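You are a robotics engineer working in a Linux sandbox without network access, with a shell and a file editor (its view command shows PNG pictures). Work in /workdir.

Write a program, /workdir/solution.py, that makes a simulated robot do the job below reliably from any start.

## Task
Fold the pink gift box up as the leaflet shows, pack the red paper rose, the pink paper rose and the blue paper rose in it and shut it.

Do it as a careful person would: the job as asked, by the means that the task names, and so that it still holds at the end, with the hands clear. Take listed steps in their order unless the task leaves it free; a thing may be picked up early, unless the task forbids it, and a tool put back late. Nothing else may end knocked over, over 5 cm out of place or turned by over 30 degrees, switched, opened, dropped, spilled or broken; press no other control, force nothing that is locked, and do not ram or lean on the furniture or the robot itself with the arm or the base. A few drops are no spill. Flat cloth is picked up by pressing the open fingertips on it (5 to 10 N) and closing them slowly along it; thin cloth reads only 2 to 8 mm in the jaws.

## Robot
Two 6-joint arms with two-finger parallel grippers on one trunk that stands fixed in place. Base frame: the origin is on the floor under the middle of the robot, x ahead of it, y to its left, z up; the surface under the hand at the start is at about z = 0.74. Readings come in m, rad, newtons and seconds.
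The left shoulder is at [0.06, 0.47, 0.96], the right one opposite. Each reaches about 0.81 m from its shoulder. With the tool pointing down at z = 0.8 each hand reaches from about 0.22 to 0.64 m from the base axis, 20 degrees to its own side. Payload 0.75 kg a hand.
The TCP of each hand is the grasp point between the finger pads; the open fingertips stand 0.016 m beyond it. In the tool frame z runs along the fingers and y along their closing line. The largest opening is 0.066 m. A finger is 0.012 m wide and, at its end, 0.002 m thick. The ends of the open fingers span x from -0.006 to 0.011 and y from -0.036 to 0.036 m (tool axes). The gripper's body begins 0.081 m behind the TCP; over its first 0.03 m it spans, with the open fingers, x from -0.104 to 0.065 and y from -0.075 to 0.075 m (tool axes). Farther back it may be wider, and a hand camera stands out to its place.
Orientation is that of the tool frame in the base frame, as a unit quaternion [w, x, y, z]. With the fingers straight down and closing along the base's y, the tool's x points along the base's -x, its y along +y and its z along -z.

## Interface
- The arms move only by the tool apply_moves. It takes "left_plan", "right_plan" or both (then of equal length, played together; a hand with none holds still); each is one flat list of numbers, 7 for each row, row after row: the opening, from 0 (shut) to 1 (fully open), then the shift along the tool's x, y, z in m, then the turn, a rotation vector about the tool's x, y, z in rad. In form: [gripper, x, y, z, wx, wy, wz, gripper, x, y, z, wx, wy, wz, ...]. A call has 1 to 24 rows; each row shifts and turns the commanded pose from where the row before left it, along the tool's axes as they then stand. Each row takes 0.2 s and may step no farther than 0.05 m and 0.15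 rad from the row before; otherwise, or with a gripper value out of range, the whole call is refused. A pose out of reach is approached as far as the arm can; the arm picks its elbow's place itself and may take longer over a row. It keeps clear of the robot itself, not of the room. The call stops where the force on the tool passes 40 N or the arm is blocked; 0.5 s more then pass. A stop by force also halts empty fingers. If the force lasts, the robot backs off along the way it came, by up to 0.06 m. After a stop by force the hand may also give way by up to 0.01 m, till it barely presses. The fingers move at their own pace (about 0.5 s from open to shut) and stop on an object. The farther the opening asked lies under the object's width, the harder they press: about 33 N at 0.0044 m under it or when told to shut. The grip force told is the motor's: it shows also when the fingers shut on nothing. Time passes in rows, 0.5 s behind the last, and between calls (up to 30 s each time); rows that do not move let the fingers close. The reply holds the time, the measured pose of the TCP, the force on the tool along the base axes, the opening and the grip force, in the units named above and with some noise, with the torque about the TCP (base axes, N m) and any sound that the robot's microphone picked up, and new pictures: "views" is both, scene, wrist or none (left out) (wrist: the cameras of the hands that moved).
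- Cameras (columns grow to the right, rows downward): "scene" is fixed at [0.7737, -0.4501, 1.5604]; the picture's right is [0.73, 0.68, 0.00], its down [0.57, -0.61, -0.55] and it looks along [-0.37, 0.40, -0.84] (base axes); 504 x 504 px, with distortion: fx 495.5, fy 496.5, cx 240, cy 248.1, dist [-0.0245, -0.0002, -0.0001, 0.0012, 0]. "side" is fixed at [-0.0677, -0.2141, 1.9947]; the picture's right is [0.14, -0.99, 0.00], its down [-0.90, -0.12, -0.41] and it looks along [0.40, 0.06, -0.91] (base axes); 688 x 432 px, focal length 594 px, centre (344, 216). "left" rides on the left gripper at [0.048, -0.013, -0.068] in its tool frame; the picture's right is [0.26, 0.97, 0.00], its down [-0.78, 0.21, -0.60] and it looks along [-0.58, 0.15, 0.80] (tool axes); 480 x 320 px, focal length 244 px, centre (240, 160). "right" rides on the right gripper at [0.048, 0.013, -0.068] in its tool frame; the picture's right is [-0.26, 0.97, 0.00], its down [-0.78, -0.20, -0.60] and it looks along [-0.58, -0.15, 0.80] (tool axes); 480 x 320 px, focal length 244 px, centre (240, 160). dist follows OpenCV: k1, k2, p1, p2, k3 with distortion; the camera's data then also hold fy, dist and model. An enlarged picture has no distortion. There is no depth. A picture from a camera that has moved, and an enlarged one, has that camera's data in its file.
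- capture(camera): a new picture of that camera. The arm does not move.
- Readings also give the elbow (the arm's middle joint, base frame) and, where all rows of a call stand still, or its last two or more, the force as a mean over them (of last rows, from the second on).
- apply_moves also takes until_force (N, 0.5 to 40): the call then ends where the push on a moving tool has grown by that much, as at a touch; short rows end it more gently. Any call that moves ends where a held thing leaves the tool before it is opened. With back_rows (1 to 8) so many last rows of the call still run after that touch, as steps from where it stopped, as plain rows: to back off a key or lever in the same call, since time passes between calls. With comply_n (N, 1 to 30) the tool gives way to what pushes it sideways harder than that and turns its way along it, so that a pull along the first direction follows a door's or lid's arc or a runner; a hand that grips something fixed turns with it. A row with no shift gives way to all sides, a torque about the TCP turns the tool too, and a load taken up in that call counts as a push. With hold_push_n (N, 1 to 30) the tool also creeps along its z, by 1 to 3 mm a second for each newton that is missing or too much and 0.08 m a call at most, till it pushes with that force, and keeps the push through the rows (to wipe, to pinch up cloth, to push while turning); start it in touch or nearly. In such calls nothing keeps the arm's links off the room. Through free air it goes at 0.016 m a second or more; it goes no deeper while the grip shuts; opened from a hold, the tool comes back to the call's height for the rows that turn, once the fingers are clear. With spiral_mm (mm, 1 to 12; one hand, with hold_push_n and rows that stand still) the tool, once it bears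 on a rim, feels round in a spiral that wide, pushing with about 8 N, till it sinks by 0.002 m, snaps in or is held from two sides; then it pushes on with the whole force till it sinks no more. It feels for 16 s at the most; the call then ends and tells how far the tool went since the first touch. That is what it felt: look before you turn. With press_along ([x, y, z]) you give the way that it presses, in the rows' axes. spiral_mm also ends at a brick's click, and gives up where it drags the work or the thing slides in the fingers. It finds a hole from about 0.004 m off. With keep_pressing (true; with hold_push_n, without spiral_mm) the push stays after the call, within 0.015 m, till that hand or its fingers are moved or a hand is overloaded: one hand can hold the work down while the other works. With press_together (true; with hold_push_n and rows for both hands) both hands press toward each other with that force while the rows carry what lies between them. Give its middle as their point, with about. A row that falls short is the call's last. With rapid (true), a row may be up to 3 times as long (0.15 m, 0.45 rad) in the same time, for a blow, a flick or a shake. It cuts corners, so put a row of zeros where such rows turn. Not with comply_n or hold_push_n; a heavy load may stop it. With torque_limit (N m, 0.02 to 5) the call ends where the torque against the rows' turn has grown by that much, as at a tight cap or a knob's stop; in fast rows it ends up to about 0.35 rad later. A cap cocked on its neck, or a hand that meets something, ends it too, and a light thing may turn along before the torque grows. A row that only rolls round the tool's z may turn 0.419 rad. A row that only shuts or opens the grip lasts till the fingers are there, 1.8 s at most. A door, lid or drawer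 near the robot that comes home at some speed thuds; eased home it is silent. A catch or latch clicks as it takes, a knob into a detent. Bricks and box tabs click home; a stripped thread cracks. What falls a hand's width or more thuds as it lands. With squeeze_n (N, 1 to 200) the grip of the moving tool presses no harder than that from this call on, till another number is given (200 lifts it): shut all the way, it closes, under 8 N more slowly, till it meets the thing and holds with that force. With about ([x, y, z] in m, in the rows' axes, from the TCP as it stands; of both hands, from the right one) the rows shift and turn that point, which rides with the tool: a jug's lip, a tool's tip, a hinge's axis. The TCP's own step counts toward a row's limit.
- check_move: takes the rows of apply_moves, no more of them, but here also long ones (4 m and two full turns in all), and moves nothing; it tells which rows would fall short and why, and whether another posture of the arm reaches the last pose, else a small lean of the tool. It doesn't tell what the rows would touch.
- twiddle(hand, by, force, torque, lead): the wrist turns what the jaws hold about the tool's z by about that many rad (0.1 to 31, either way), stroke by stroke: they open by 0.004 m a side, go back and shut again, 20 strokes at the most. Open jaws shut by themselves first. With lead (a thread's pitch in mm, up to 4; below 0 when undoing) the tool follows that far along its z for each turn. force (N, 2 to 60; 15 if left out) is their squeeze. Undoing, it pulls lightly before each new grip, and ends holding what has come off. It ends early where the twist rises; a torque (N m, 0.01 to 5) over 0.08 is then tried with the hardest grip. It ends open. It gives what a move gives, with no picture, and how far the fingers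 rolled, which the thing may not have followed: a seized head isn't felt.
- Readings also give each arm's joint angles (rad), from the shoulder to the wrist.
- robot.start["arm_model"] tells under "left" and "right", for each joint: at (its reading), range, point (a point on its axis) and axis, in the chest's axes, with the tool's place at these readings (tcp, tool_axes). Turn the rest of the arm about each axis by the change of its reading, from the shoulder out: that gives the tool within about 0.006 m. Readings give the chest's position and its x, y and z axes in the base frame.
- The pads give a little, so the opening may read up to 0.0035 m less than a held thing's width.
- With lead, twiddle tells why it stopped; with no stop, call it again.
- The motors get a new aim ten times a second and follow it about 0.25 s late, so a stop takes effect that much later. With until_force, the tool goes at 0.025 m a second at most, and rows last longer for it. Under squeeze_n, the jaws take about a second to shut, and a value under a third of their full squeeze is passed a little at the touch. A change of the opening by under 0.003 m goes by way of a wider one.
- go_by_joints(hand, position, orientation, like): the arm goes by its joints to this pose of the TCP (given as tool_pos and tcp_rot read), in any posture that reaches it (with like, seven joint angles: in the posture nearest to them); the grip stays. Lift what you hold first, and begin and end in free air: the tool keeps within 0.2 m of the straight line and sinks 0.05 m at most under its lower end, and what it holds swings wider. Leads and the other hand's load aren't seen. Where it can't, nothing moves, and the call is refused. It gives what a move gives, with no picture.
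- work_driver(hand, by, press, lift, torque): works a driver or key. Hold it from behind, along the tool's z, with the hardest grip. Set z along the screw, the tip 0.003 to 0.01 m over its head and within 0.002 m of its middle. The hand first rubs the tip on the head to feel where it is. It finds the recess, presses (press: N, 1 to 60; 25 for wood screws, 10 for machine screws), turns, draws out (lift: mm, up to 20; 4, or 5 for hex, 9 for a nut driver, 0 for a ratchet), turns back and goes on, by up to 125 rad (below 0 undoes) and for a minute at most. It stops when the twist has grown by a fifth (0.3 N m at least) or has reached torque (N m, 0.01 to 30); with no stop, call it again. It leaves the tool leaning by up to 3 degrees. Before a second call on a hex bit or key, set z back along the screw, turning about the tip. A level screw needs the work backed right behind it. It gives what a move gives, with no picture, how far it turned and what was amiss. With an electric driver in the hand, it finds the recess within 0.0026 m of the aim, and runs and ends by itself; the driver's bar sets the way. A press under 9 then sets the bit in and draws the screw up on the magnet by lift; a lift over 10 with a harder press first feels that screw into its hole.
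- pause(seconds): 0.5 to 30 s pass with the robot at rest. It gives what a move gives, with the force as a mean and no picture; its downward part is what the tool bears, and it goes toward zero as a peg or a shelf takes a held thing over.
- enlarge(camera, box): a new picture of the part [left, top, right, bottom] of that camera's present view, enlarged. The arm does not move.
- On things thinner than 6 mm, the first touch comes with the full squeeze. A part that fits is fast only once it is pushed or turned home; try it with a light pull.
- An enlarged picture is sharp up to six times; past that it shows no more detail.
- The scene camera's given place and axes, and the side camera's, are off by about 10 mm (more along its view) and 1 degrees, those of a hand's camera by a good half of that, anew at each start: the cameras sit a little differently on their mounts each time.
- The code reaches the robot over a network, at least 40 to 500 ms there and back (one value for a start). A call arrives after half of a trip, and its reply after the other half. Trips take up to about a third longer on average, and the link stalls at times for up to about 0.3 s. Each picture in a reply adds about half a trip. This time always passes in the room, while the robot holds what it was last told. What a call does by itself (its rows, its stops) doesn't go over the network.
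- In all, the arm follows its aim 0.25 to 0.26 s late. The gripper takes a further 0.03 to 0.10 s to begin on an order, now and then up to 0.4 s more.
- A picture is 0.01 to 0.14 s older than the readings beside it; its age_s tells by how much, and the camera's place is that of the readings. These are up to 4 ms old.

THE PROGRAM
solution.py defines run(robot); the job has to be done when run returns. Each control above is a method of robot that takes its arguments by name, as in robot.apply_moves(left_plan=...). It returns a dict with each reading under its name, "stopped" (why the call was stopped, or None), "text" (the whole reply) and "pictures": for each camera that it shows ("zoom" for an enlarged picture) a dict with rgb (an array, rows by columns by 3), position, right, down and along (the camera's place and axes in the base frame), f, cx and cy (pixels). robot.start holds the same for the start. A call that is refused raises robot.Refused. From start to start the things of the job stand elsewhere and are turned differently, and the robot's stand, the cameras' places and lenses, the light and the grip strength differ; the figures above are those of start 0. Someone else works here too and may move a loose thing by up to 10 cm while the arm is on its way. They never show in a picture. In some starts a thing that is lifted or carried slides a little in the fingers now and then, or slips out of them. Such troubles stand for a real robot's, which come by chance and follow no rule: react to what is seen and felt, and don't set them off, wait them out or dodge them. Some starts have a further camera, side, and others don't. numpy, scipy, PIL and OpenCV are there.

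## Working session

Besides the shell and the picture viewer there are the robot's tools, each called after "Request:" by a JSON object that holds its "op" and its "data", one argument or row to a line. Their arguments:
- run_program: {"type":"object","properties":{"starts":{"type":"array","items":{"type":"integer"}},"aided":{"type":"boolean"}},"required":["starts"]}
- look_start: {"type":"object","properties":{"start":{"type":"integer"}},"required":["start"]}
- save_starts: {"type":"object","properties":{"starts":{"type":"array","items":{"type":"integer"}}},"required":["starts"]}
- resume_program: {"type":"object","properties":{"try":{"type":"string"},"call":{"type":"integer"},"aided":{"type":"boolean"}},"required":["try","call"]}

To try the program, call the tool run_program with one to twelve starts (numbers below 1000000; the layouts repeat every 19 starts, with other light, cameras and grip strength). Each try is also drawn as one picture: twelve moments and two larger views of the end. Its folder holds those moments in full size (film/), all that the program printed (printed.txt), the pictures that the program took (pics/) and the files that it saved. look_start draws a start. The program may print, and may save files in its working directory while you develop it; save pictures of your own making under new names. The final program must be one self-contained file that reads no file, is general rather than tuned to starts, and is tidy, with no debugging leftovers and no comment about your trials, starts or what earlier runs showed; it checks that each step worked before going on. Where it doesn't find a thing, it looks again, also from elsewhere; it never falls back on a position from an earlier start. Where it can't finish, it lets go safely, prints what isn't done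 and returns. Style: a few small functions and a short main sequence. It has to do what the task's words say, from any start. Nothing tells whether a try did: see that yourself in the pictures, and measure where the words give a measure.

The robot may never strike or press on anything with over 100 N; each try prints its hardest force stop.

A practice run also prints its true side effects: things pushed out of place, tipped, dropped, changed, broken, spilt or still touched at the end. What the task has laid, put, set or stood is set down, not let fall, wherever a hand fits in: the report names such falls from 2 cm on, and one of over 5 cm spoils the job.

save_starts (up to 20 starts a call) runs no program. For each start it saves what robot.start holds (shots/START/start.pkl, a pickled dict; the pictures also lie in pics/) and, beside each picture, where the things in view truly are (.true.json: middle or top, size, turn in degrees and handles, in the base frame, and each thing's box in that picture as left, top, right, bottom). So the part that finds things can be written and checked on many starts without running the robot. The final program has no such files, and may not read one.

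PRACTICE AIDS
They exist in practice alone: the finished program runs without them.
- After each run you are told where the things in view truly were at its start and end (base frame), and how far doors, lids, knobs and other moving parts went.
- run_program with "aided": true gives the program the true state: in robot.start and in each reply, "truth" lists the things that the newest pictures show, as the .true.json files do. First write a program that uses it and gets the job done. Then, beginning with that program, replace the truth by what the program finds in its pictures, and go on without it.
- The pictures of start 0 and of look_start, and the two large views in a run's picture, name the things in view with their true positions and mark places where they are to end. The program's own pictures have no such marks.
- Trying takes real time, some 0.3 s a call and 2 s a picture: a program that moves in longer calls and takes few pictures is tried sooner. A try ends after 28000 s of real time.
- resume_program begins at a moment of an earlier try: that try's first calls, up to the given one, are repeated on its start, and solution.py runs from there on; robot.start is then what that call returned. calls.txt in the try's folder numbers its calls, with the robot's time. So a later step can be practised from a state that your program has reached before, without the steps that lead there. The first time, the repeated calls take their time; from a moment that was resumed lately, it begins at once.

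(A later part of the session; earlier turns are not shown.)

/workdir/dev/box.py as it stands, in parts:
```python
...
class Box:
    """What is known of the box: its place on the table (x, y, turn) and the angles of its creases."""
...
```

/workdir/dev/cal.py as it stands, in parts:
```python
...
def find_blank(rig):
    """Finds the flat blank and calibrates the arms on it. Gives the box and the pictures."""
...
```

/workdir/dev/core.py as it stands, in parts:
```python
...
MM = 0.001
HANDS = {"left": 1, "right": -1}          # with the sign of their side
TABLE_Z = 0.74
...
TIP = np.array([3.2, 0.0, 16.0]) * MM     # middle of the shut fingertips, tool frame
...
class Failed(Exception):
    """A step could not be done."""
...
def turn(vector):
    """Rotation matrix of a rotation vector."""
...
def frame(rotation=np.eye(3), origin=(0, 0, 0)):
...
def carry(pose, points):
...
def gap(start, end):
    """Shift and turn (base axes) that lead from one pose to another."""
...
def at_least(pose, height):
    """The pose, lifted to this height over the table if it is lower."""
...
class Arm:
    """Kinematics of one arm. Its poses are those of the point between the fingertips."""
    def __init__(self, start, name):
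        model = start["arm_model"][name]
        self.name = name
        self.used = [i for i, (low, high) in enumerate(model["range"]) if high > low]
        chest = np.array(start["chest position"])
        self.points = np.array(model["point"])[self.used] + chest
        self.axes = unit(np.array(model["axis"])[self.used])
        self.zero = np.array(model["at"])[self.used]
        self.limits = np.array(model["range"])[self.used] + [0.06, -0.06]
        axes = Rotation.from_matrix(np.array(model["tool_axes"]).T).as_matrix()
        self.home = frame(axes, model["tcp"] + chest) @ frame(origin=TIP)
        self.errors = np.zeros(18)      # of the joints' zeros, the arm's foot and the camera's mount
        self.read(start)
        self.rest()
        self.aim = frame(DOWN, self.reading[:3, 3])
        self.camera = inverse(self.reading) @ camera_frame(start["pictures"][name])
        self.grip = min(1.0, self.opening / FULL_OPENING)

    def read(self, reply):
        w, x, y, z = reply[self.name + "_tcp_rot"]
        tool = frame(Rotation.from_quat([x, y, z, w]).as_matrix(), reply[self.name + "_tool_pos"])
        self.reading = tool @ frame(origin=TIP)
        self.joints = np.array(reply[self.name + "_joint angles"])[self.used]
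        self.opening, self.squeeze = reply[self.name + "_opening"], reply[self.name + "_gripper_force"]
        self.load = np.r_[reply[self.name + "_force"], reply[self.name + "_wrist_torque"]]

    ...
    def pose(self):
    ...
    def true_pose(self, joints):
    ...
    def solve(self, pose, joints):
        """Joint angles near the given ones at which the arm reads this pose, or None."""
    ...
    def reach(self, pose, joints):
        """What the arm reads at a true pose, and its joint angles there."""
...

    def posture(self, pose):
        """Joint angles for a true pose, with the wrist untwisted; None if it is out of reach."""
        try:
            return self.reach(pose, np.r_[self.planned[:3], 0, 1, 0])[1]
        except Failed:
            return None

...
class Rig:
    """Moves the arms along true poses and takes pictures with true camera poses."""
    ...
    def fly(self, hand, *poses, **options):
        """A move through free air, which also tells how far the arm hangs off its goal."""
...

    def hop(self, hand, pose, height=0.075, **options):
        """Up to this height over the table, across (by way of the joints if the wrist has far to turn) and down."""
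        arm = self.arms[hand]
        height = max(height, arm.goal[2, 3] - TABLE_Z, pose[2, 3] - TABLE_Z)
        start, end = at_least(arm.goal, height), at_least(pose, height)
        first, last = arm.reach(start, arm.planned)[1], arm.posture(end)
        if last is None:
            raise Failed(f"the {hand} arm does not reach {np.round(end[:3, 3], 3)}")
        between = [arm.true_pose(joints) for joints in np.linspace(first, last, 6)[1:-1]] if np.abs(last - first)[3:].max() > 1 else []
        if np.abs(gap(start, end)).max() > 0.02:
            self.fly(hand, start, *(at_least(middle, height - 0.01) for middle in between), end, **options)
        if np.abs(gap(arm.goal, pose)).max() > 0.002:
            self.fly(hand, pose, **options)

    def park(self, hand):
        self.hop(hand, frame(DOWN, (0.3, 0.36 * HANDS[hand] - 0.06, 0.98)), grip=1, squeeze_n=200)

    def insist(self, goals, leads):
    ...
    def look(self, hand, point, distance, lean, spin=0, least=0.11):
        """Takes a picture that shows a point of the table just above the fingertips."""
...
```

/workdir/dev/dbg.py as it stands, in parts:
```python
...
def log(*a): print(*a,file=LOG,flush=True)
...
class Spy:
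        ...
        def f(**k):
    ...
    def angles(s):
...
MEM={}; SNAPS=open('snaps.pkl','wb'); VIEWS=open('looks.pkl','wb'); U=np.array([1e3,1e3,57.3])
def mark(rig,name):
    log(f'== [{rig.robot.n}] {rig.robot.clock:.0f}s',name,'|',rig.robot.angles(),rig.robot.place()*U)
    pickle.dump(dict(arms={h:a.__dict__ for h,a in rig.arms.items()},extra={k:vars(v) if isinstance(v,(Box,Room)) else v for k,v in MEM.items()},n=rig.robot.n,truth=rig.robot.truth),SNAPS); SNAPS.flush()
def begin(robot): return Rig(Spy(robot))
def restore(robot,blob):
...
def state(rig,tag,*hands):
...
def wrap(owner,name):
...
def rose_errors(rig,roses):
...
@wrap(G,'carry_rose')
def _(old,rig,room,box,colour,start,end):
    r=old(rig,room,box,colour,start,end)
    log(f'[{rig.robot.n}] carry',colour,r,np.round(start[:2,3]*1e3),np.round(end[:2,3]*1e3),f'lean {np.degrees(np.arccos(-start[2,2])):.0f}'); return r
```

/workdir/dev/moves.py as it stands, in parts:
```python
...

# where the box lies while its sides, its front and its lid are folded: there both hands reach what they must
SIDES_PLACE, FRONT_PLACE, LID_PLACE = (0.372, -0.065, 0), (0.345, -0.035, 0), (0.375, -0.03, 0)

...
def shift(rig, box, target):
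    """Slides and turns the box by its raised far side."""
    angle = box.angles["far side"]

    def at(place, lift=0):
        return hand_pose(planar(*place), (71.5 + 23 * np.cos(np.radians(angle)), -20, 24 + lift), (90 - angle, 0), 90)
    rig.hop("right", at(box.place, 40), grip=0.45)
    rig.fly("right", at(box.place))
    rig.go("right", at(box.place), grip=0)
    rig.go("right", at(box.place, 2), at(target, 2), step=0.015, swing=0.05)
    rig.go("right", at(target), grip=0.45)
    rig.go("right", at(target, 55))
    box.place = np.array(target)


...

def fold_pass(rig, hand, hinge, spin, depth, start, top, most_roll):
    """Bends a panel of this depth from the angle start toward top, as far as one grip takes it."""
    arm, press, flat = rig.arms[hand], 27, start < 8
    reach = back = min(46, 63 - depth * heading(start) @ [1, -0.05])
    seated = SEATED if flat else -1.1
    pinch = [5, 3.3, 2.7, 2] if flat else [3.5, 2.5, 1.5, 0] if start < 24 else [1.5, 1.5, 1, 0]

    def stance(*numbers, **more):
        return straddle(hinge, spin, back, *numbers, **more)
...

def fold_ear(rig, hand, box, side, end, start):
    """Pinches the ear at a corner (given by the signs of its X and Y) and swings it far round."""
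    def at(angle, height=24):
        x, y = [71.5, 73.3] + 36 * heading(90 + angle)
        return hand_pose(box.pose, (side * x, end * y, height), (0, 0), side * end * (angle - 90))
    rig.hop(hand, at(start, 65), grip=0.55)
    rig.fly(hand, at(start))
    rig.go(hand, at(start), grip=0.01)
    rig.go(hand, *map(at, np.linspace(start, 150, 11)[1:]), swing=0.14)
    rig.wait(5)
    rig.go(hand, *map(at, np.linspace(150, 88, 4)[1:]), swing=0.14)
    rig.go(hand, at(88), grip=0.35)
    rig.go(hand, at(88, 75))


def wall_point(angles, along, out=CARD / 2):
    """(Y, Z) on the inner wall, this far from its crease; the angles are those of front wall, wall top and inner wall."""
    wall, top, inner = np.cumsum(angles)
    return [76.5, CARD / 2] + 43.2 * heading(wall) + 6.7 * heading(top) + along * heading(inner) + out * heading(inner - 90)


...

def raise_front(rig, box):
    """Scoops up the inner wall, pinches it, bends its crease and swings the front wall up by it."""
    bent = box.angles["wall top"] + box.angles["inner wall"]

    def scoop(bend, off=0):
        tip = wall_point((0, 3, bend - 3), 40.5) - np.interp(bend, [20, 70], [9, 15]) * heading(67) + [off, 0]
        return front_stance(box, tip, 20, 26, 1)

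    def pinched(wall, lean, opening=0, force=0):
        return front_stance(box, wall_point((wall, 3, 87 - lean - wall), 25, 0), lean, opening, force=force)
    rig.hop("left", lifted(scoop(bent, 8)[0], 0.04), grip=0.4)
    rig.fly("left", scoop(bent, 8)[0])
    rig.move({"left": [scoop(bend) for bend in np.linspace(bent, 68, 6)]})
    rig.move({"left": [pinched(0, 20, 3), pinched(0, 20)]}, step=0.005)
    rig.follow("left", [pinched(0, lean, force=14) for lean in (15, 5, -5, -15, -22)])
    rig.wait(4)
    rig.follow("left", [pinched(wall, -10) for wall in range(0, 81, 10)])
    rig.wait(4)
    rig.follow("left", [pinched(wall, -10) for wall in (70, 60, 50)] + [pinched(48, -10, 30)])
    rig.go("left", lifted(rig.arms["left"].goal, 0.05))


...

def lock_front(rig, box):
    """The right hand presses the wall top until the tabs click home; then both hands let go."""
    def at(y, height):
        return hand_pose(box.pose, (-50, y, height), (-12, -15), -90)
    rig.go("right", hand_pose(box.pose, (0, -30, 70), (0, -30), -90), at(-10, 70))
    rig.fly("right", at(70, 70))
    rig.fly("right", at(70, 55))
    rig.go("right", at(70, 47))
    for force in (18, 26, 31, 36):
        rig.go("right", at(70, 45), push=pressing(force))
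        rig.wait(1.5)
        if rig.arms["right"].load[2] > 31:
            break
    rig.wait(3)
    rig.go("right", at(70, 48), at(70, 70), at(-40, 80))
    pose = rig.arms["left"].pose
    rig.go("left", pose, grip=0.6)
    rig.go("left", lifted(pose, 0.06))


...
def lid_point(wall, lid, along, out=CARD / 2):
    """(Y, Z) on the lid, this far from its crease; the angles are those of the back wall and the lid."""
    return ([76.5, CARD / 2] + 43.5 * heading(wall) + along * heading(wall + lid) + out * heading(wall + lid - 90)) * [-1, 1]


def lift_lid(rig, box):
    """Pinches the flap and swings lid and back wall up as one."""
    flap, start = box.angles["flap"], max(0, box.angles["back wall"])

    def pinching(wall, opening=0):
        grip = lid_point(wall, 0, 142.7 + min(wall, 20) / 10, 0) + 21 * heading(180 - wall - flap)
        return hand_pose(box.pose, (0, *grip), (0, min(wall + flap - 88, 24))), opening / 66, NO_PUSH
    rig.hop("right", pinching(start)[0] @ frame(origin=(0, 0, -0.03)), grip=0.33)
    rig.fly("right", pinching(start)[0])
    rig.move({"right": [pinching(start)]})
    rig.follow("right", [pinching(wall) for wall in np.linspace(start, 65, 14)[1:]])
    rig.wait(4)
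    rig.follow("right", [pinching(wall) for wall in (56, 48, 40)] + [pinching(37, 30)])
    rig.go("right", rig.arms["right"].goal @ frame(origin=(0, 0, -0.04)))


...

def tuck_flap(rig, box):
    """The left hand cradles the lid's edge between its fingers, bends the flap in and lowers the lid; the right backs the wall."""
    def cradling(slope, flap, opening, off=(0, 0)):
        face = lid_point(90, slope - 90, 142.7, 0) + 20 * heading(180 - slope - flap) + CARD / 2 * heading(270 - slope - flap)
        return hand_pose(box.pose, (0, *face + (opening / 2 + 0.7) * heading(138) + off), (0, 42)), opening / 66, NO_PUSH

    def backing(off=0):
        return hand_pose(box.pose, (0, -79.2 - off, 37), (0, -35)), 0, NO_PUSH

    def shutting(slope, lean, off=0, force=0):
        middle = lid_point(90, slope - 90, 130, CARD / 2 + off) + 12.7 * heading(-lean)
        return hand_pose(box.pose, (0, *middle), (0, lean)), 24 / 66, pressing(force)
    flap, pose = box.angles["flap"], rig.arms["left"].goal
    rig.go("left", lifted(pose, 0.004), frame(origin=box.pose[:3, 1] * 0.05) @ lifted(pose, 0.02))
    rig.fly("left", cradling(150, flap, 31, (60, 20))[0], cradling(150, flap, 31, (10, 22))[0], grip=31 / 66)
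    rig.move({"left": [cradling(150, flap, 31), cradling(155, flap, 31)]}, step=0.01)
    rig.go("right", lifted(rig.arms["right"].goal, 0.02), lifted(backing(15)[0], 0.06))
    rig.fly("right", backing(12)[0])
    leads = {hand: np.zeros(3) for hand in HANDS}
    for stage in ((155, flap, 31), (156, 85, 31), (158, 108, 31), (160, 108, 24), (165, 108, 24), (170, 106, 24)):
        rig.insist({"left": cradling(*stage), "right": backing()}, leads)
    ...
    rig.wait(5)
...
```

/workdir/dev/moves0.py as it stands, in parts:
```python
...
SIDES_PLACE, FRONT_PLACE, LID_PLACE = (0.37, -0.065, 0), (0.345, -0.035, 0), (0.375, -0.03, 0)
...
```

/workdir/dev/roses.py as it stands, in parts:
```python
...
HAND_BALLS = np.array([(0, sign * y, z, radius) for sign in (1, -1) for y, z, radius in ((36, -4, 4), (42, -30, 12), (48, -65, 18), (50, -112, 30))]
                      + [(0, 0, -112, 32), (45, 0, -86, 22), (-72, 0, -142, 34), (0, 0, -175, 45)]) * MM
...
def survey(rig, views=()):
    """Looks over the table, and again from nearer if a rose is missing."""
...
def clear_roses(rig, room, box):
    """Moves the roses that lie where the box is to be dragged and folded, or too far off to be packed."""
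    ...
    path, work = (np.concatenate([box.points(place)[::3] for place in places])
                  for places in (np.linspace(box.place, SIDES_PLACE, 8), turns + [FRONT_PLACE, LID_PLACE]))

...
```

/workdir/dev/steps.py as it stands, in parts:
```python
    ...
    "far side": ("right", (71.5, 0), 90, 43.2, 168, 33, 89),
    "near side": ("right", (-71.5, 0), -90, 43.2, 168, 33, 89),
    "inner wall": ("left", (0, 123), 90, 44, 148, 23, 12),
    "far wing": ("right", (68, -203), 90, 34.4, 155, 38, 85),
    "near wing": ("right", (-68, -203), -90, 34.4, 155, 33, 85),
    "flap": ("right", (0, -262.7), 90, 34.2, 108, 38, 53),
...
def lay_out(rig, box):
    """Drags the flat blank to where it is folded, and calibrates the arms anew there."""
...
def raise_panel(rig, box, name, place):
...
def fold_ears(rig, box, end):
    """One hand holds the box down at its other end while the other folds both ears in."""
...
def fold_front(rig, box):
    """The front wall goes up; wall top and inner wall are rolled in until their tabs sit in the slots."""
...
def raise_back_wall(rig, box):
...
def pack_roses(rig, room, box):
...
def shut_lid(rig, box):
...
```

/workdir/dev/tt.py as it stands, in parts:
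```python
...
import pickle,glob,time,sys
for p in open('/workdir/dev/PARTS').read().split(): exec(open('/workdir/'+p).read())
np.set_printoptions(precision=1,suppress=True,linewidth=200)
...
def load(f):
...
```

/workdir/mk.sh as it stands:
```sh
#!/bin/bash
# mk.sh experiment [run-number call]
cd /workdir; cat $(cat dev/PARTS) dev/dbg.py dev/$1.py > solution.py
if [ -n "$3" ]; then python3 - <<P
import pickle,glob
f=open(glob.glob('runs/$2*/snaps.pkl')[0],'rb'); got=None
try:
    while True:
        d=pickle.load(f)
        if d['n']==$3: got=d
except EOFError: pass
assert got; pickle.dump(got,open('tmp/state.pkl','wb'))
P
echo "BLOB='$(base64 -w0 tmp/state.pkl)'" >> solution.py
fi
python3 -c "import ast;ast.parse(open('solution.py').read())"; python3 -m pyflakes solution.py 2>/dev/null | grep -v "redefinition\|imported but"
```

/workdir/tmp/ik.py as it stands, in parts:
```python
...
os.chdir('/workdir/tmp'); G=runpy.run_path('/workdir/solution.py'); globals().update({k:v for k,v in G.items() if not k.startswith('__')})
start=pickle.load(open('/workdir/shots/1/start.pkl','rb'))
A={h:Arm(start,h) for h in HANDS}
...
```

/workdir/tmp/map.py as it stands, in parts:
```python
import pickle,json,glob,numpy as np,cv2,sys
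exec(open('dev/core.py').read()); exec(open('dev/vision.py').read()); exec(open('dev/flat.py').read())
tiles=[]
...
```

View /workdir/tmp/a.png

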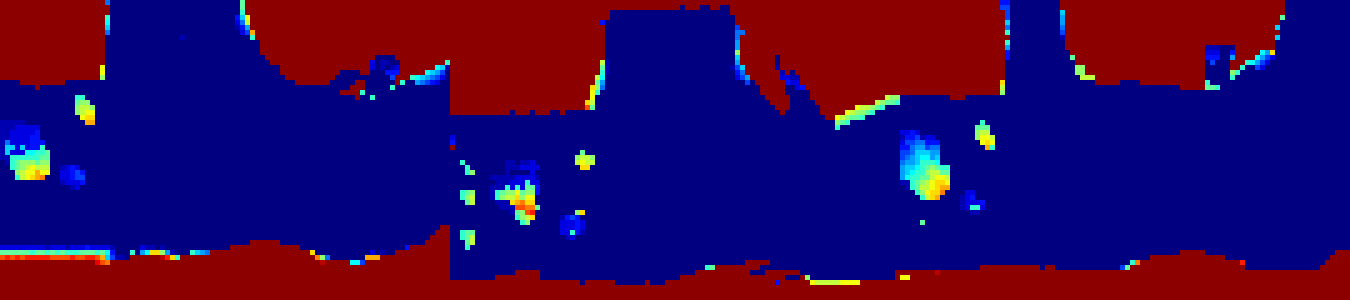

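```bash
cd /workdir; cat > dry.py <<'E'
"""dry.py [dx dy dtheta]: all folding steps on a purely kinematic stand-in; reports reach errors and clearance to glue/pompom places."""
import sys,pickle,numpy as np
for p in open('/workdir/dev/PARTS').read().split(): exec(open('/workdir/'+p).read())
start=pickle.load(open('/workdir/shots/1/start.pkl','rb')); OFF=np.array([float(x) for x in sys.argv[1:4]] or [0,0,0])*[1e-3,1e-3,1/57.3]
GLUE=[(.42,.175),(.46,.175),(.47,.225),(.42,.225)]; worst={}; STEP=['']
class R:
    class Refused(Exception): pass
    def __init__(s): s.a={h:Arm(start,h) for h in HANDS}; s.start=start; s.t=0
    def reply(s):
        r=dict(start,stopped=None,text='')
        for h,a in s.a.items():
            t=a.aim@frame(origin=-TIP); x,y,z,w=Rotation.from_matrix(t[:3,:3]).as_quat(); q=np.zeros(7); q[a.used]=a.joints
            r.update({h+'_tool_pos':t[:3,3],h+'_tcp_rot':[w,x,y,z],h+'_joint angles':q,h+'_opening':a.grip*.066,h+'_gripper_force':5})
        return r
    def apply_moves(s,left_plan=None,right_plan=None,**k):
        s.t+=.7+len(left_plan or right_plan)/35
        for h,p in (('left',left_plan),('right',right_plan)):
            if p is None: continue
            a=s.a[h]
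            for r in np.reshape(p,(-1,7)):
                assert np.linalg.norm(r[1:4])<=.05 and np.linalg.norm(r[4:])<=.15,r
                a.aim=a.aim@frame(origin=-TIP)@frame(turn(r[4:]),r[1:4])@frame(origin=TIP); a.grip=r[0]
                q=a.solve(a.aim,a.joints)
                if q is None: print('aim out of reach',STEP,h,a.aim[:3,3])
                else: a.joints=q
        return s.reply()
    def pause(s,seconds): s.t+=seconds; return s.reply()
    def capture(s,camera): return dict(pictures=start['pictures'])
def View(*a): return None
oldrow=Arm.row; GOAL={}
def note(k,d):
    if d<worst.get(k,(9,))[0]: worst[k]=(d,STEP[0])
def row(a,pose,grip,push):
    r=oldrow(a,pose,grip,push); B=HAND_BALLS.copy(); B[[0,1,4,5],1]-=np.sign(B[[0,1,4,5],1])*.033*(1-grip); P=carry(pose,B[:,:3]); GOAL[a.name]=P
    for g in GLUE:
        for n,c,rad,top in (('glue',g,.015,.854),('pom',np.add(g,(-.13,.025)),.024,.765)):
            note((n,g),(np.hypot(np.maximum(np.linalg.norm(P[:,:2]-c,axis=1)-rad,0),np.maximum(P[:,2]-top,0))-B[:,3]).min())
    if len(GOAL)==2: note(('hands',STEP[0].split()[0]),(np.linalg.norm(GOAL['left'][:,None]-GOAL['right'],axis=2)-B[:,3]-B[:,3,None]).min())
    note('q5',abs(a.planned[4])/57.3*57.3/17.45)
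    return r
Arm.row=row
TR={}
def observe(rig,box,hand,point,loose=(),distance=270,guesses=()):
    rig.look(hand,carry(box.pose,np.r_[point,0]*MM),distance,(0,12*HANDS[hand])); box.angles.update({k:TR.get(k,0) for k in loose})
def after(name,f):
    old=globals()[name]
    def new(*a,**k): base=STEP[0]; STEP[0]=base+' '+name; old(*a,**k); f(*a); STEP[0]=base
    globals()[name]=new
NAME=['']
after('fold_pass',lambda rig,h,hi,sp,d,st,top,r: TR.update({NAME[0]:{0:20,20:55,55:92}[int(st)] if NAME[0]!='flap' or st==0 else 60}))
after('shift',lambda rig,box,t: setattr(box,'place',box.place+OFF*[1,1,.1]))
after('fold_ear',lambda rig,h,box,s,e,st: TR.update({f"{'far' if s>0 else 'near'} {'front' if e>0 else 'back'} ear":85}))
after('raise_front',lambda *a: TR.update(zip(FRONT,(40,8,41)))); after('lock_front',lambda *a: TR.update(zip(FRONT,(90,90,90))))
after('lift_lid',lambda *a: TR.update({'back wall':40})); after('tuck_flap',lambda *a: TR.update({'back wall':88,'lid':92}))
rig=Rig(R()); box=Box(SIDES_PLACE+OFF)
def do(name,f,*a):
    STEP[0]=name.replace(' ','_'); NAME[0]=name; t=rig.robot.t
    try: f(rig,box,*a)
    except Failed as e: print('FAILED',STEP,e)
    print(name,round(rig.robot.t-t),end='; ')
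for h in HANDS: STEP[0]='park'; rig.park(h)
for n in ('far side','near side'): do(n,raise_panel,n,SIDES_PLACE)
for e in ('back','front'): do(e+' ears',fold_ears,e)
do('inner wall',fold_front)
for n in ('far wing','near wing','flap'): do(n,raise_panel,n,LID_PLACE)
do('back wall',raise_back_wall); do('shut',shut_lid); print()
for k,(d,s) in worst.items():
    if d<.03: print(k,round(d*1e3),s)
E
python3 dry.py; python3 dry.py 8 -8 -24 | cut -c1-200; python3 dry.py -8 8 20 | cut -c1-200
```

```text
far side 96; near side 94; back ears 94; front ears 75; inner wall 145; far wing 121; near wing 94; flap 53; back wall 56; shut 84; 
('glue', (0.42, 0.175)) -33 shut
('pom', (0.42, 0.175)) 26 inner_wall raise_front
('glue', (0.46, 0.175)) -7 shut
('pom', (0.46, 0.175)) 12 inner_wall raise_front
('glue', (0.47, 0.225)) 5 shut tuck_flap
('pom', (0.47, 0.225)) 29 inner_wall raise_front
('glue', (0.42, 0.225)) -21 shut tuck_flap
q5 21 far_wing fold_pass
('hands', 'inner_wall') -3 inner_wall lock_front
('hands', 'shut') -6 shut tuck_flap
far side 90; near side 114; back ears 93; front ears 75; inner wall 145; far wing 119; near wing 94; flap 53; back wall 56; shut 84; 
('glue', (0.42, 0.175)) -32 shut
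('glue', (0.46, 0.175)) -26 shut
('pom', (0.46, 0.175)) 15 inner_wall raise_front
('glue', (0.47, 0.225)) -8 shut tuck_flap
('glue', (0.42, 0.225)) -15 shut tuck_flap
q5 22 far_wing fold_pass
('hands', 'inner_wall') -3 inner_wall lock_front
('hands', 'shut') -6 shut tuck_flap
FAILED ['far_side fold_pass'] the right arm does not reach [ 0.445 -0.028  0.904]
far side 5; aim out of reach ['near_side fold_pass'] right [ 0.32631496 -0.0790886   0.73411762]
aim out of reach ['near_side fold_pass'] right [ 0.32826568 -0.0787237   0.73294298]
aim out of reach ['near_side fold_pass'] right [ 0.32884157 -0.07591345  0.73950727]
near side 94; back ears 72; FAILED ['front_ears fold_ear'] the left arm does not reach [0.259 0.021 0.897]
front ears 45; inner wall 140; far wing 99; near wing 94; flap 54; back wall 57; shut 86; 
('glue', (0.42, 0.175)) 17 shut tuck_flap
('pom', (0.42, 0.175)) 19 inner_wall raise_front
('glue', (0.46, 0.175)) 28 inner_wall
q5 7 far_wing fold_pass
('hands', 'inner_wall') -3 inner_wall lock_front
('hands', 'shut') -6 shut tuck_flap
```

```bash
cd /workdir; python3 - <<'E'
s=open('dev/core.py').read()
a=s.index('    def hop(self'); b=s.index('    def park(')
s=s[:a]+'''    def hop(self, hand, pose, height=0.075, **options):
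        """Up to this height over the table or more, across (by way of the joints if the wrist has far to turn) and down."""
        arm = self.arms[hand]
        for level in np.linspace(max(height, arm.goal[2, 3] - TABLE_Z, pose[2, 3] - TABLE_Z), height, 4):
            start, end = at_least(arm.goal, level), at_least(pose, level)
            first, last = arm.posture(start, arm.planned), arm.posture(end)
            if first is not None and last is not None:
                break
        else:
            raise Failed(f"the {hand} arm does not reach {np.round(end[:3, 3], 3)}")
        between = [arm.true_pose(joints) for joints in np.linspace(first, last, 6)[1:-1]] if np.abs(last - first)[3:].max() > 1 else []
        if np.abs(gap(start, end)).max() > 0.02:
            self.fly(hand, start, *(at_least(middle, level - 0.01) for middle in between), end, **options)
        if np.abs(gap(arm.goal, pose)).max() > 0.002:
            self.fly(hand, pose, **options)

'''+s[b:]
s=s.replace('''    def posture(self, pose):
        """Joint angles for a true pose, with the wrist untwisted; None if it is out of reach."""
        try:
            return self.reach(pose, np.r_[self.planned[:3], 0, 1, 0])[1]''','''    def posture(self, pose, near=None):
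        """Joint angles for a true pose, near the given ones or with the wrist untwisted; None if it is out of reach."""
        try:
            return self.reach(pose, np.r_[self.planned[:3], 0, 1, 0] if near is None else near)[1]''')
open('dev/core.py','w').write(s)
s=open('dev/moves.py').read()
s=s.replace('''# where the box lies while its sides, its front and its lid are folded: there both hands reach what they must
SIDES_PLACE, FRONT_PLACE, LID_PLACE = (0.372, -0.065, 0), (0.345, -0.035, 0), (0.375, -0.03, 0)''','''# where the box lies for the several steps: there both hands reach what they must
SIDES_PLACE, FRONT_PLACE, WINGS_PLACE, LID_PLACE = (0.372, -0.08, 0), (0.34, -0.035, 0), (0.375, -0.03, 0), (0.305, -0.05, 0)''')
open('dev/moves.py','w').write(s)
s=open('dev/roses.py').read()
s=s.replace('turns + [FRONT_PLACE, LID_PLACE]','turns + [FRONT_PLACE, WINGS_PLACE]')
open('dev/roses.py','w').write(s)
E
sed -i "s/do(n,raise_panel,n,LID_PLACE)/do(n,raise_panel,n,WINGS_PLACE)/" dry.py
python3 dry.py; python3 dry.py 8 -8 -24 | cut -c1-200; python3 dry.py -8 8 20 | cut -c1-200;  python3 dry.py 8 8 15 | cut -c1-200; python3 dry.py -8 -8 -15 | cut -c1-200
```

```text
far side 96; near side 94; back ears 94; front ears 75; inner wall 145; far wing 122; near wing 94; flap 53; back wall 78; shut 84; 
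('glue', (0.42, 0.175)) -4 inner_wall raise_front
('pom', (0.42, 0.175)) 23 inner_wall raise_front
('glue', (0.46, 0.175)) 11 inner_wall raise_front
('pom', (0.46, 0.175)) 12 inner_wall raise_front
('pom', (0.47, 0.225)) 29 inner_wall raise_front
('glue', (0.42, 0.225)) -2 inner_wall
q5 21 far_wing fold_pass
('hands', 'inner_wall') -3 inner_wall lock_front
('hands', 'shut') -6 shut tuck_flap
far side 90; near side 114; back ears 93; front ears 75; inner wall 145; far wing 120; near wing 94; flap 53; back wall 78; shut 84; 
('glue', (0.42, 0.175)) -18 inner_wall
('glue', (0.46, 0.175)) 2 inner_wall raise_front
('pom', (0.46, 0.175)) 13 inner_wall raise_front
('glue', (0.47, 0.225)) 25 inner_wall
('glue', (0.42, 0.225)) -2 inner_wall
q5 22 far_wing fold_pass
('hands', 'inner_wall') -3 inner_wall lock_front
('hands', 'shut') -6 shut tuck_flap
far side 96; near side 116; back ears 94; front ears 75; inner wall 144; far wing 122; near wing 94; flap 53; back wall 78; shut 83; 
('glue', (0.42, 0.175)) -3 inner_wall raise_front
('pom', (0.42, 0.175)) 14 inner_wall raise_front
('glue', (0.46, 0.175)) 22 inner_wall
('pom', (0.46, 0.175)) 4 inner_wall raise_front
('pom', (0.47, 0.225)) 25 inner_wall raise_front
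('glue', (0.42, 0.225)) 6 inner_wall
q5 21 far_wing fold_pass
('hands', 'inner_wall') -3 inner_wall lock_front
('hands', 'shut') -6 shut tuck_flap
FAILED ['far_side fold_pass'] the right arm does not reach [ 0.463 -0.05   0.742]
far side 12; near side 98; back ears 72; FAILED ['front_ears fold_ear'] the left arm does not reach [ 0.412 -0.014  0.764]
front ears 27; FAILED ['inner_wall fold_pass'] the left arm does not reach [0.349 0.042 0.748]
inner wall 31; far wing 99; near wing 94; flap 54; back wall 64; shut 85; 
('glue', (0.42, 0.175)) 10 shut
('glue', (0.46, 0.175)) 26 shut tuck_flap
('glue', (0.42, 0.225)) 23 shut tuck_flap
q5 9 far_wing fold_pass
('hands', 'shut') -6 shut tuck_flap
far side 90; near side 115; back ears 94; front ears 75; inner wall 145; far wing 122; near wing 94; flap 53; back wall 78; shut 84; 
('glue', (0.42, 0.175)) -4 inner_wall raise_front
('pom', (0.42, 0.175)) 23 inner_wall raise_front
('glue', (0.46, 0.175)) 14 inner_wall raise_front
('pom', (0.46, 0.175)) 12 inner_wall raise_front
('glue', (0.42, 0.225)) 4 inner_wall
q5 21 far_wing fold_pass
('hands', 'inner_wall') -3 inner_wall lock_front
('hands', 'shut') -6 shut tuck_flap
```

```bash
cd /workdir; python3 - <<'E'
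s=open('dry.py').read()
s=s.replace("worst[k]=(d,STEP[0])","worst[k]=(d,STEP[0]+' '+INFO[0])").replace("STEP=['']","STEP=['']; INFO=['']")
s=s.replace("GOAL[a.name]=P\n","GOAL[a.name]=P; INFO[0]=f'{a.name} {np.round((pose[:3,3]-[0,0,.74])*1e3)} z{np.round(pose[:3,2],1)} x{np.round(pose[:3,0],1)} g{grip:.1f}'\n")
open('dry.py','w').write(s)
E
python3 dry.py | grep -v "^far\|q5"; python3 dry.py 8 -8 -24 | grep glue
```

```text
('glue', (0.42, 0.175)) -4 inner_wall raise_front left [340. 122.  10.] z[ 0.  -0.3 -0.9] x[-1.  0. -0.] g0.4
('pom', (0.42, 0.175)) 23 inner_wall raise_front left [340. 122.  10.] z[ 0.  -0.3 -0.9] x[-1.  0. -0.] g0.4
('glue', (0.46, 0.175)) 11 inner_wall raise_front left [340. 122.  10.] z[ 0.  -0.3 -0.9] x[-1.  0. -0.] g0.4
('pom', (0.46, 0.175)) 12 inner_wall raise_front left [340. 122.  10.] z[ 0.  -0.3 -0.9] x[-1.  0. -0.] g0.4
('pom', (0.47, 0.225)) 29 inner_wall raise_front left [340. 122.  10.] z[ 0.  -0.3 -0.9] x[-1.  0. -0.] g0.4
('glue', (0.42, 0.225)) -2 inner_wall left [378. 116.  53.] z[-0.2 -0.4 -0.9] x[-1.   0.   0.2] g0.7
('hands', 'inner_wall') -3 inner_wall lock_front right [290.  35.  45.] z[ 0.2  0.3 -0.9] x[-0.   1.   0.3] g0.0
('hands', 'shut') -6 shut tuck_flap left [305.   3. 118.] z[ 0.  -0.7 -0.7] x[-1.  0. -0.] g0.5
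('glue', (0.42, 0.175)) -18 inner_wall left [392. 107.  53.] z[-0.2 -0.4 -0.9] x[-1.   0.1  0.2] g0.7
('glue', (0.46, 0.175)) 2 inner_wall raise_front left [355. 114.  10.] z[-0.  -0.3 -0.9] x[-1.  0.  0.] g0.4
('glue', (0.47, 0.225)) 25 inner_wall left [392. 107.  53.] z[-0.2 -0.4 -0.9] x[-1.   0.1  0.2] g0.7
('glue', (0.42, 0.225)) -2 inner_wall left [392. 107.  53.] z[-0.2 -0.4 -0.9] x[-1.   0.1  0.2] g0.7
```

```bash
cd /workdir; python3 - <<'E'
import json,glob
o=[]
for s in range(19):
    T={}
    for f in glob.glob(f'shots/{s}/pics/*.true.json'):
        for t in json.load(open(f))['things']: T[t['name']]=t
    o.append((s,T.get('glue applicator',{}).get('centre',[0,0])[:2]))
print(o)
E
for P in "0.33, -0.04" "0.33, -0.05" "0.33, -0.06" "0.32, -0.05" "0.32, -0.06"; do echo "== $P"; sed -i -E "s/(SIDES_PLACE, FRONT_PLACE.*= \(0.372, -0.08, 0\), )\([^)]*\)/\1($P, 0)/" dev/moves.py; python3 dry.py | grep "glue\|FAILED\|aim out" | cut -c1-130; done
```

```text
[(0, [0.47, 0.225]), (1, [0.52, 0.275]), (2, [0.52, 0.275]), (3, [0.47, 0.325]), (4, [0.42, 0.175]), (5, [0.42, 0.375]), (6, [0.42, 0.275]), (7, [0.42, 0.325]), (8, [0.42, 0.325]), (9, [0.47, 0.325]), (10, [0.47, 0.225]), (11, [0.42, 0.275]), (12, [0.47, 0.225]), (13, [0.42, 0.275]), (14, [0.47, 0.325]), (15, [0.47, 0.275]), (16, [0.42, 0.275]), (17, [0.47, 0.175]), (18, [0.52, 0.325])]
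== 0.33, -0.04
('glue', (0.42, 0.175)) -4 inner_wall raise_front left [330. 117.  10.] z[ 0.  -0.3 -0.9] x[-1. -0.  0.] g0.4
('glue', (0.46, 0.175)) 19 inner_wall raise_front left [330. 117.  10.] z[ 0.  -0.3 -0.9] x[-1. -0.  0.] g0.4
('glue', (0.42, 0.225)) 6 inner_wall left [368. 111.  53.] z[-0.2 -0.4 -0.9] x[-1.   0.   0.2] g0.7
== 0.33, -0.05
('glue', (0.42, 0.175)) -2 inner_wall raise_front left [330. 107.  10.] z[-0.  -0.3 -0.9] x[-1.  0. -0.] g0.4
('glue', (0.46, 0.175)) 21 inner_wall raise_front left [330. 107.  10.] z[-0.  -0.3 -0.9] x[-1.  0. -0.] g0.4
('glue', (0.42, 0.225)) 11 inner_wall left [368. 101.  53.] z[-0.2 -0.4 -0.9] x[-1.   0.   0.2] g0.7
== 0.33, -0.06
('glue', (0.42, 0.175)) 0 inner_wall left [368.  91.  53.] z[-0.2 -0.4 -0.9] x[-1.   0.   0.2] g0.7
('glue', (0.46, 0.175)) 24 inner_wall raise_front left [330.  97.  10.] z[ 0.  -0.3 -0.9] x[-1.  0. -0.] g0.4
('glue', (0.42, 0.225)) 18 inner_wall left [368.  91.  53.] z[-0.2 -0.4 -0.9] x[-1.   0.   0.2] g0.7
== 0.32, -0.05
('glue', (0.42, 0.175)) 1 inner_wall raise_front left [320. 107.  10.] z[-0.  -0.3 -0.9] x[-1. -0. -0.] g0.4
('glue', (0.46, 0.175)) 23 inner_wall left [358. 101.  53.] z[-0.2 -0.4 -0.9] x[-1.   0.   0.2] g0.7
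('glue', (0.42, 0.225)) 18 inner_wall left [358. 101.  53.] z[-0.2 -0.4 -0.9] x[-1.   0.   0.2] g0.7
== 0.32, -0.06
('glue', (0.42, 0.175)) 5 inner_wall raise_front left [320.  97.  10.] z[ 0.  -0.3 -0.9] x[-1.  0. -0.] g0.4
('glue', (0.46, 0.175)) 25 inner_wall left [358.  91.  53.] z[-0.2 -0.4 -0.9] x[-1.   0.   0.2] g0.7
('glue', (0.42, 0.225)) 22 shut tuck_flap left [344.  72.  76.] z[ 0.  -0.6 -0.8] x[-0.2 -0.8  0.6] g0.1
```

```bash
cd /workdir; sed -i -E "s/(SIDES_PLACE, FRONT_PLACE.*= \(0.372, -0.08, 0\), )\([^)]*\)/\1(0.33, -0.05, 0)/" dev/moves.py
sed -i 's/^SIDES_PLACE, FRONT_PLACE, WINGS_PLACE, LID_PLACE = (0.372, -0.08, 0)/SIDES_PLACE, FRONT_PLACE, WINGS_PLACE, LID_PLACE = (0.368, -0.085, 0)/' dev/moves.py; grep -n "^SIDES_PLACE" dev/moves.py
python3 - <<'E'
s=open('dev/dbg.py').read()
s=s.replace('''def _(old,rig,room,box,colour,start,end):
    r=old(rig,room,box,colour,start,end)
    log(f'[{rig.robot.n}] carry',colour''','''def _(old,rig,hand,room,box,colour,start,end,*a):
    r=old(rig,hand,room,box,colour,start,end,*a)
    log(f'[{rig.robot.n}] carry',hand[0],colour''')
s=s.replace("    pickle.dump(dict(arms=","    MEM['stage']=name; pickle.dump(dict(arms=")
s+='''def traced(name):
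    @wrap(G,name)
    def _(old,rig,*a,**k):
        log(f'   >[{rig.robot.n}] {name}') if VERBOSE else 0
        LAST['in']=name; r=old(rig,*a,**k); LAST['in']=''; return r
VERBOSE=()
for n_ in 'drag shift hold fold_pass fold_ear raise_front roll_front lock_front lift_lid push_lid tuck_flap'.split(): traced(n_)
@wrap(Rig,'move')
def _(old,rig,paths,*a,**k):
    r=old(rig,paths,*a,**k)
    if LAST.get('in') in VERBOSE: state(rig,'',*paths)
    return r
def stages(rig):
    M=MEM
    def find():
        for hand in HANDS: rig.park(hand)
        M['box'],views=find_blank(rig); M['room']=survey(rig,views); log(rose_errors(rig,M['room'].roses))
    yield 'find',find
    yield 'clear',lambda: clear_roses(rig,M['room'],M['box'])
    yield 'lay out',lambda: lay_out(rig,M['box'])
    for n in ('far side','near side'): yield n,lambda: raise_panel(rig,M['box'],n,SIDES_PLACE)
    for e in ('back','front'): yield e+' ears',lambda: fold_ears(rig,M['box'],e)
    yield 'front',lambda: fold_front(rig,M['box'])
    for n in ('far wing','near wing','flap'): yield n,lambda: raise_panel(rig,M['box'],n,WINGS_PLACE)
    yield 'back wall',lambda: raise_back_wall(rig,M['box'])
    yield 'pack',lambda: pack_roses(rig,M['room'],M['box'])
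    yield 'shut',lambda: shut_lid(rig,M['box'])
    yield 'end',lambda: [rig.park(h) for h in HANDS]
def play(robot,last='end',first=None):
    import traceback
    rig=restore(robot,BLOB)[0] if 'BLOB' in G else begin(robot); first=first or MEM.get('stage','find'); on=False
    try:
        for name,f in stages(rig):
            on|=name==first
            if on: mark(rig,name); f()
            if name==last: break
        mark(rig,'DONE')
    except Exception as e:
        log('EXC',repr(e),[(f.name,f.lineno) for f in traceback.extract_tb(e.__traceback__) if f.name not in '_ <lambda> play'.split()]); mark(rig,'FAILED')
'''
open('dev/dbg.py','w').write(s)
E
echo 'def run(robot): play(robot)' > dev/full.py; ./mk.sh full; python3 dry.py | head -1
```

```text
6:SIDES_PLACE, FRONT_PLACE, WINGS_PLACE, LID_PLACE = (0.368, -0.085, 0), (0.33, -0.05, 0), (0.375, -0.03, 0), (0.305, -0.05, 0)
far side 96; near side 94; back ears 94; front ears 75; inner wall 145; far wing 122; near wing 94; flap 53; back wall 78; shut 84; 
```

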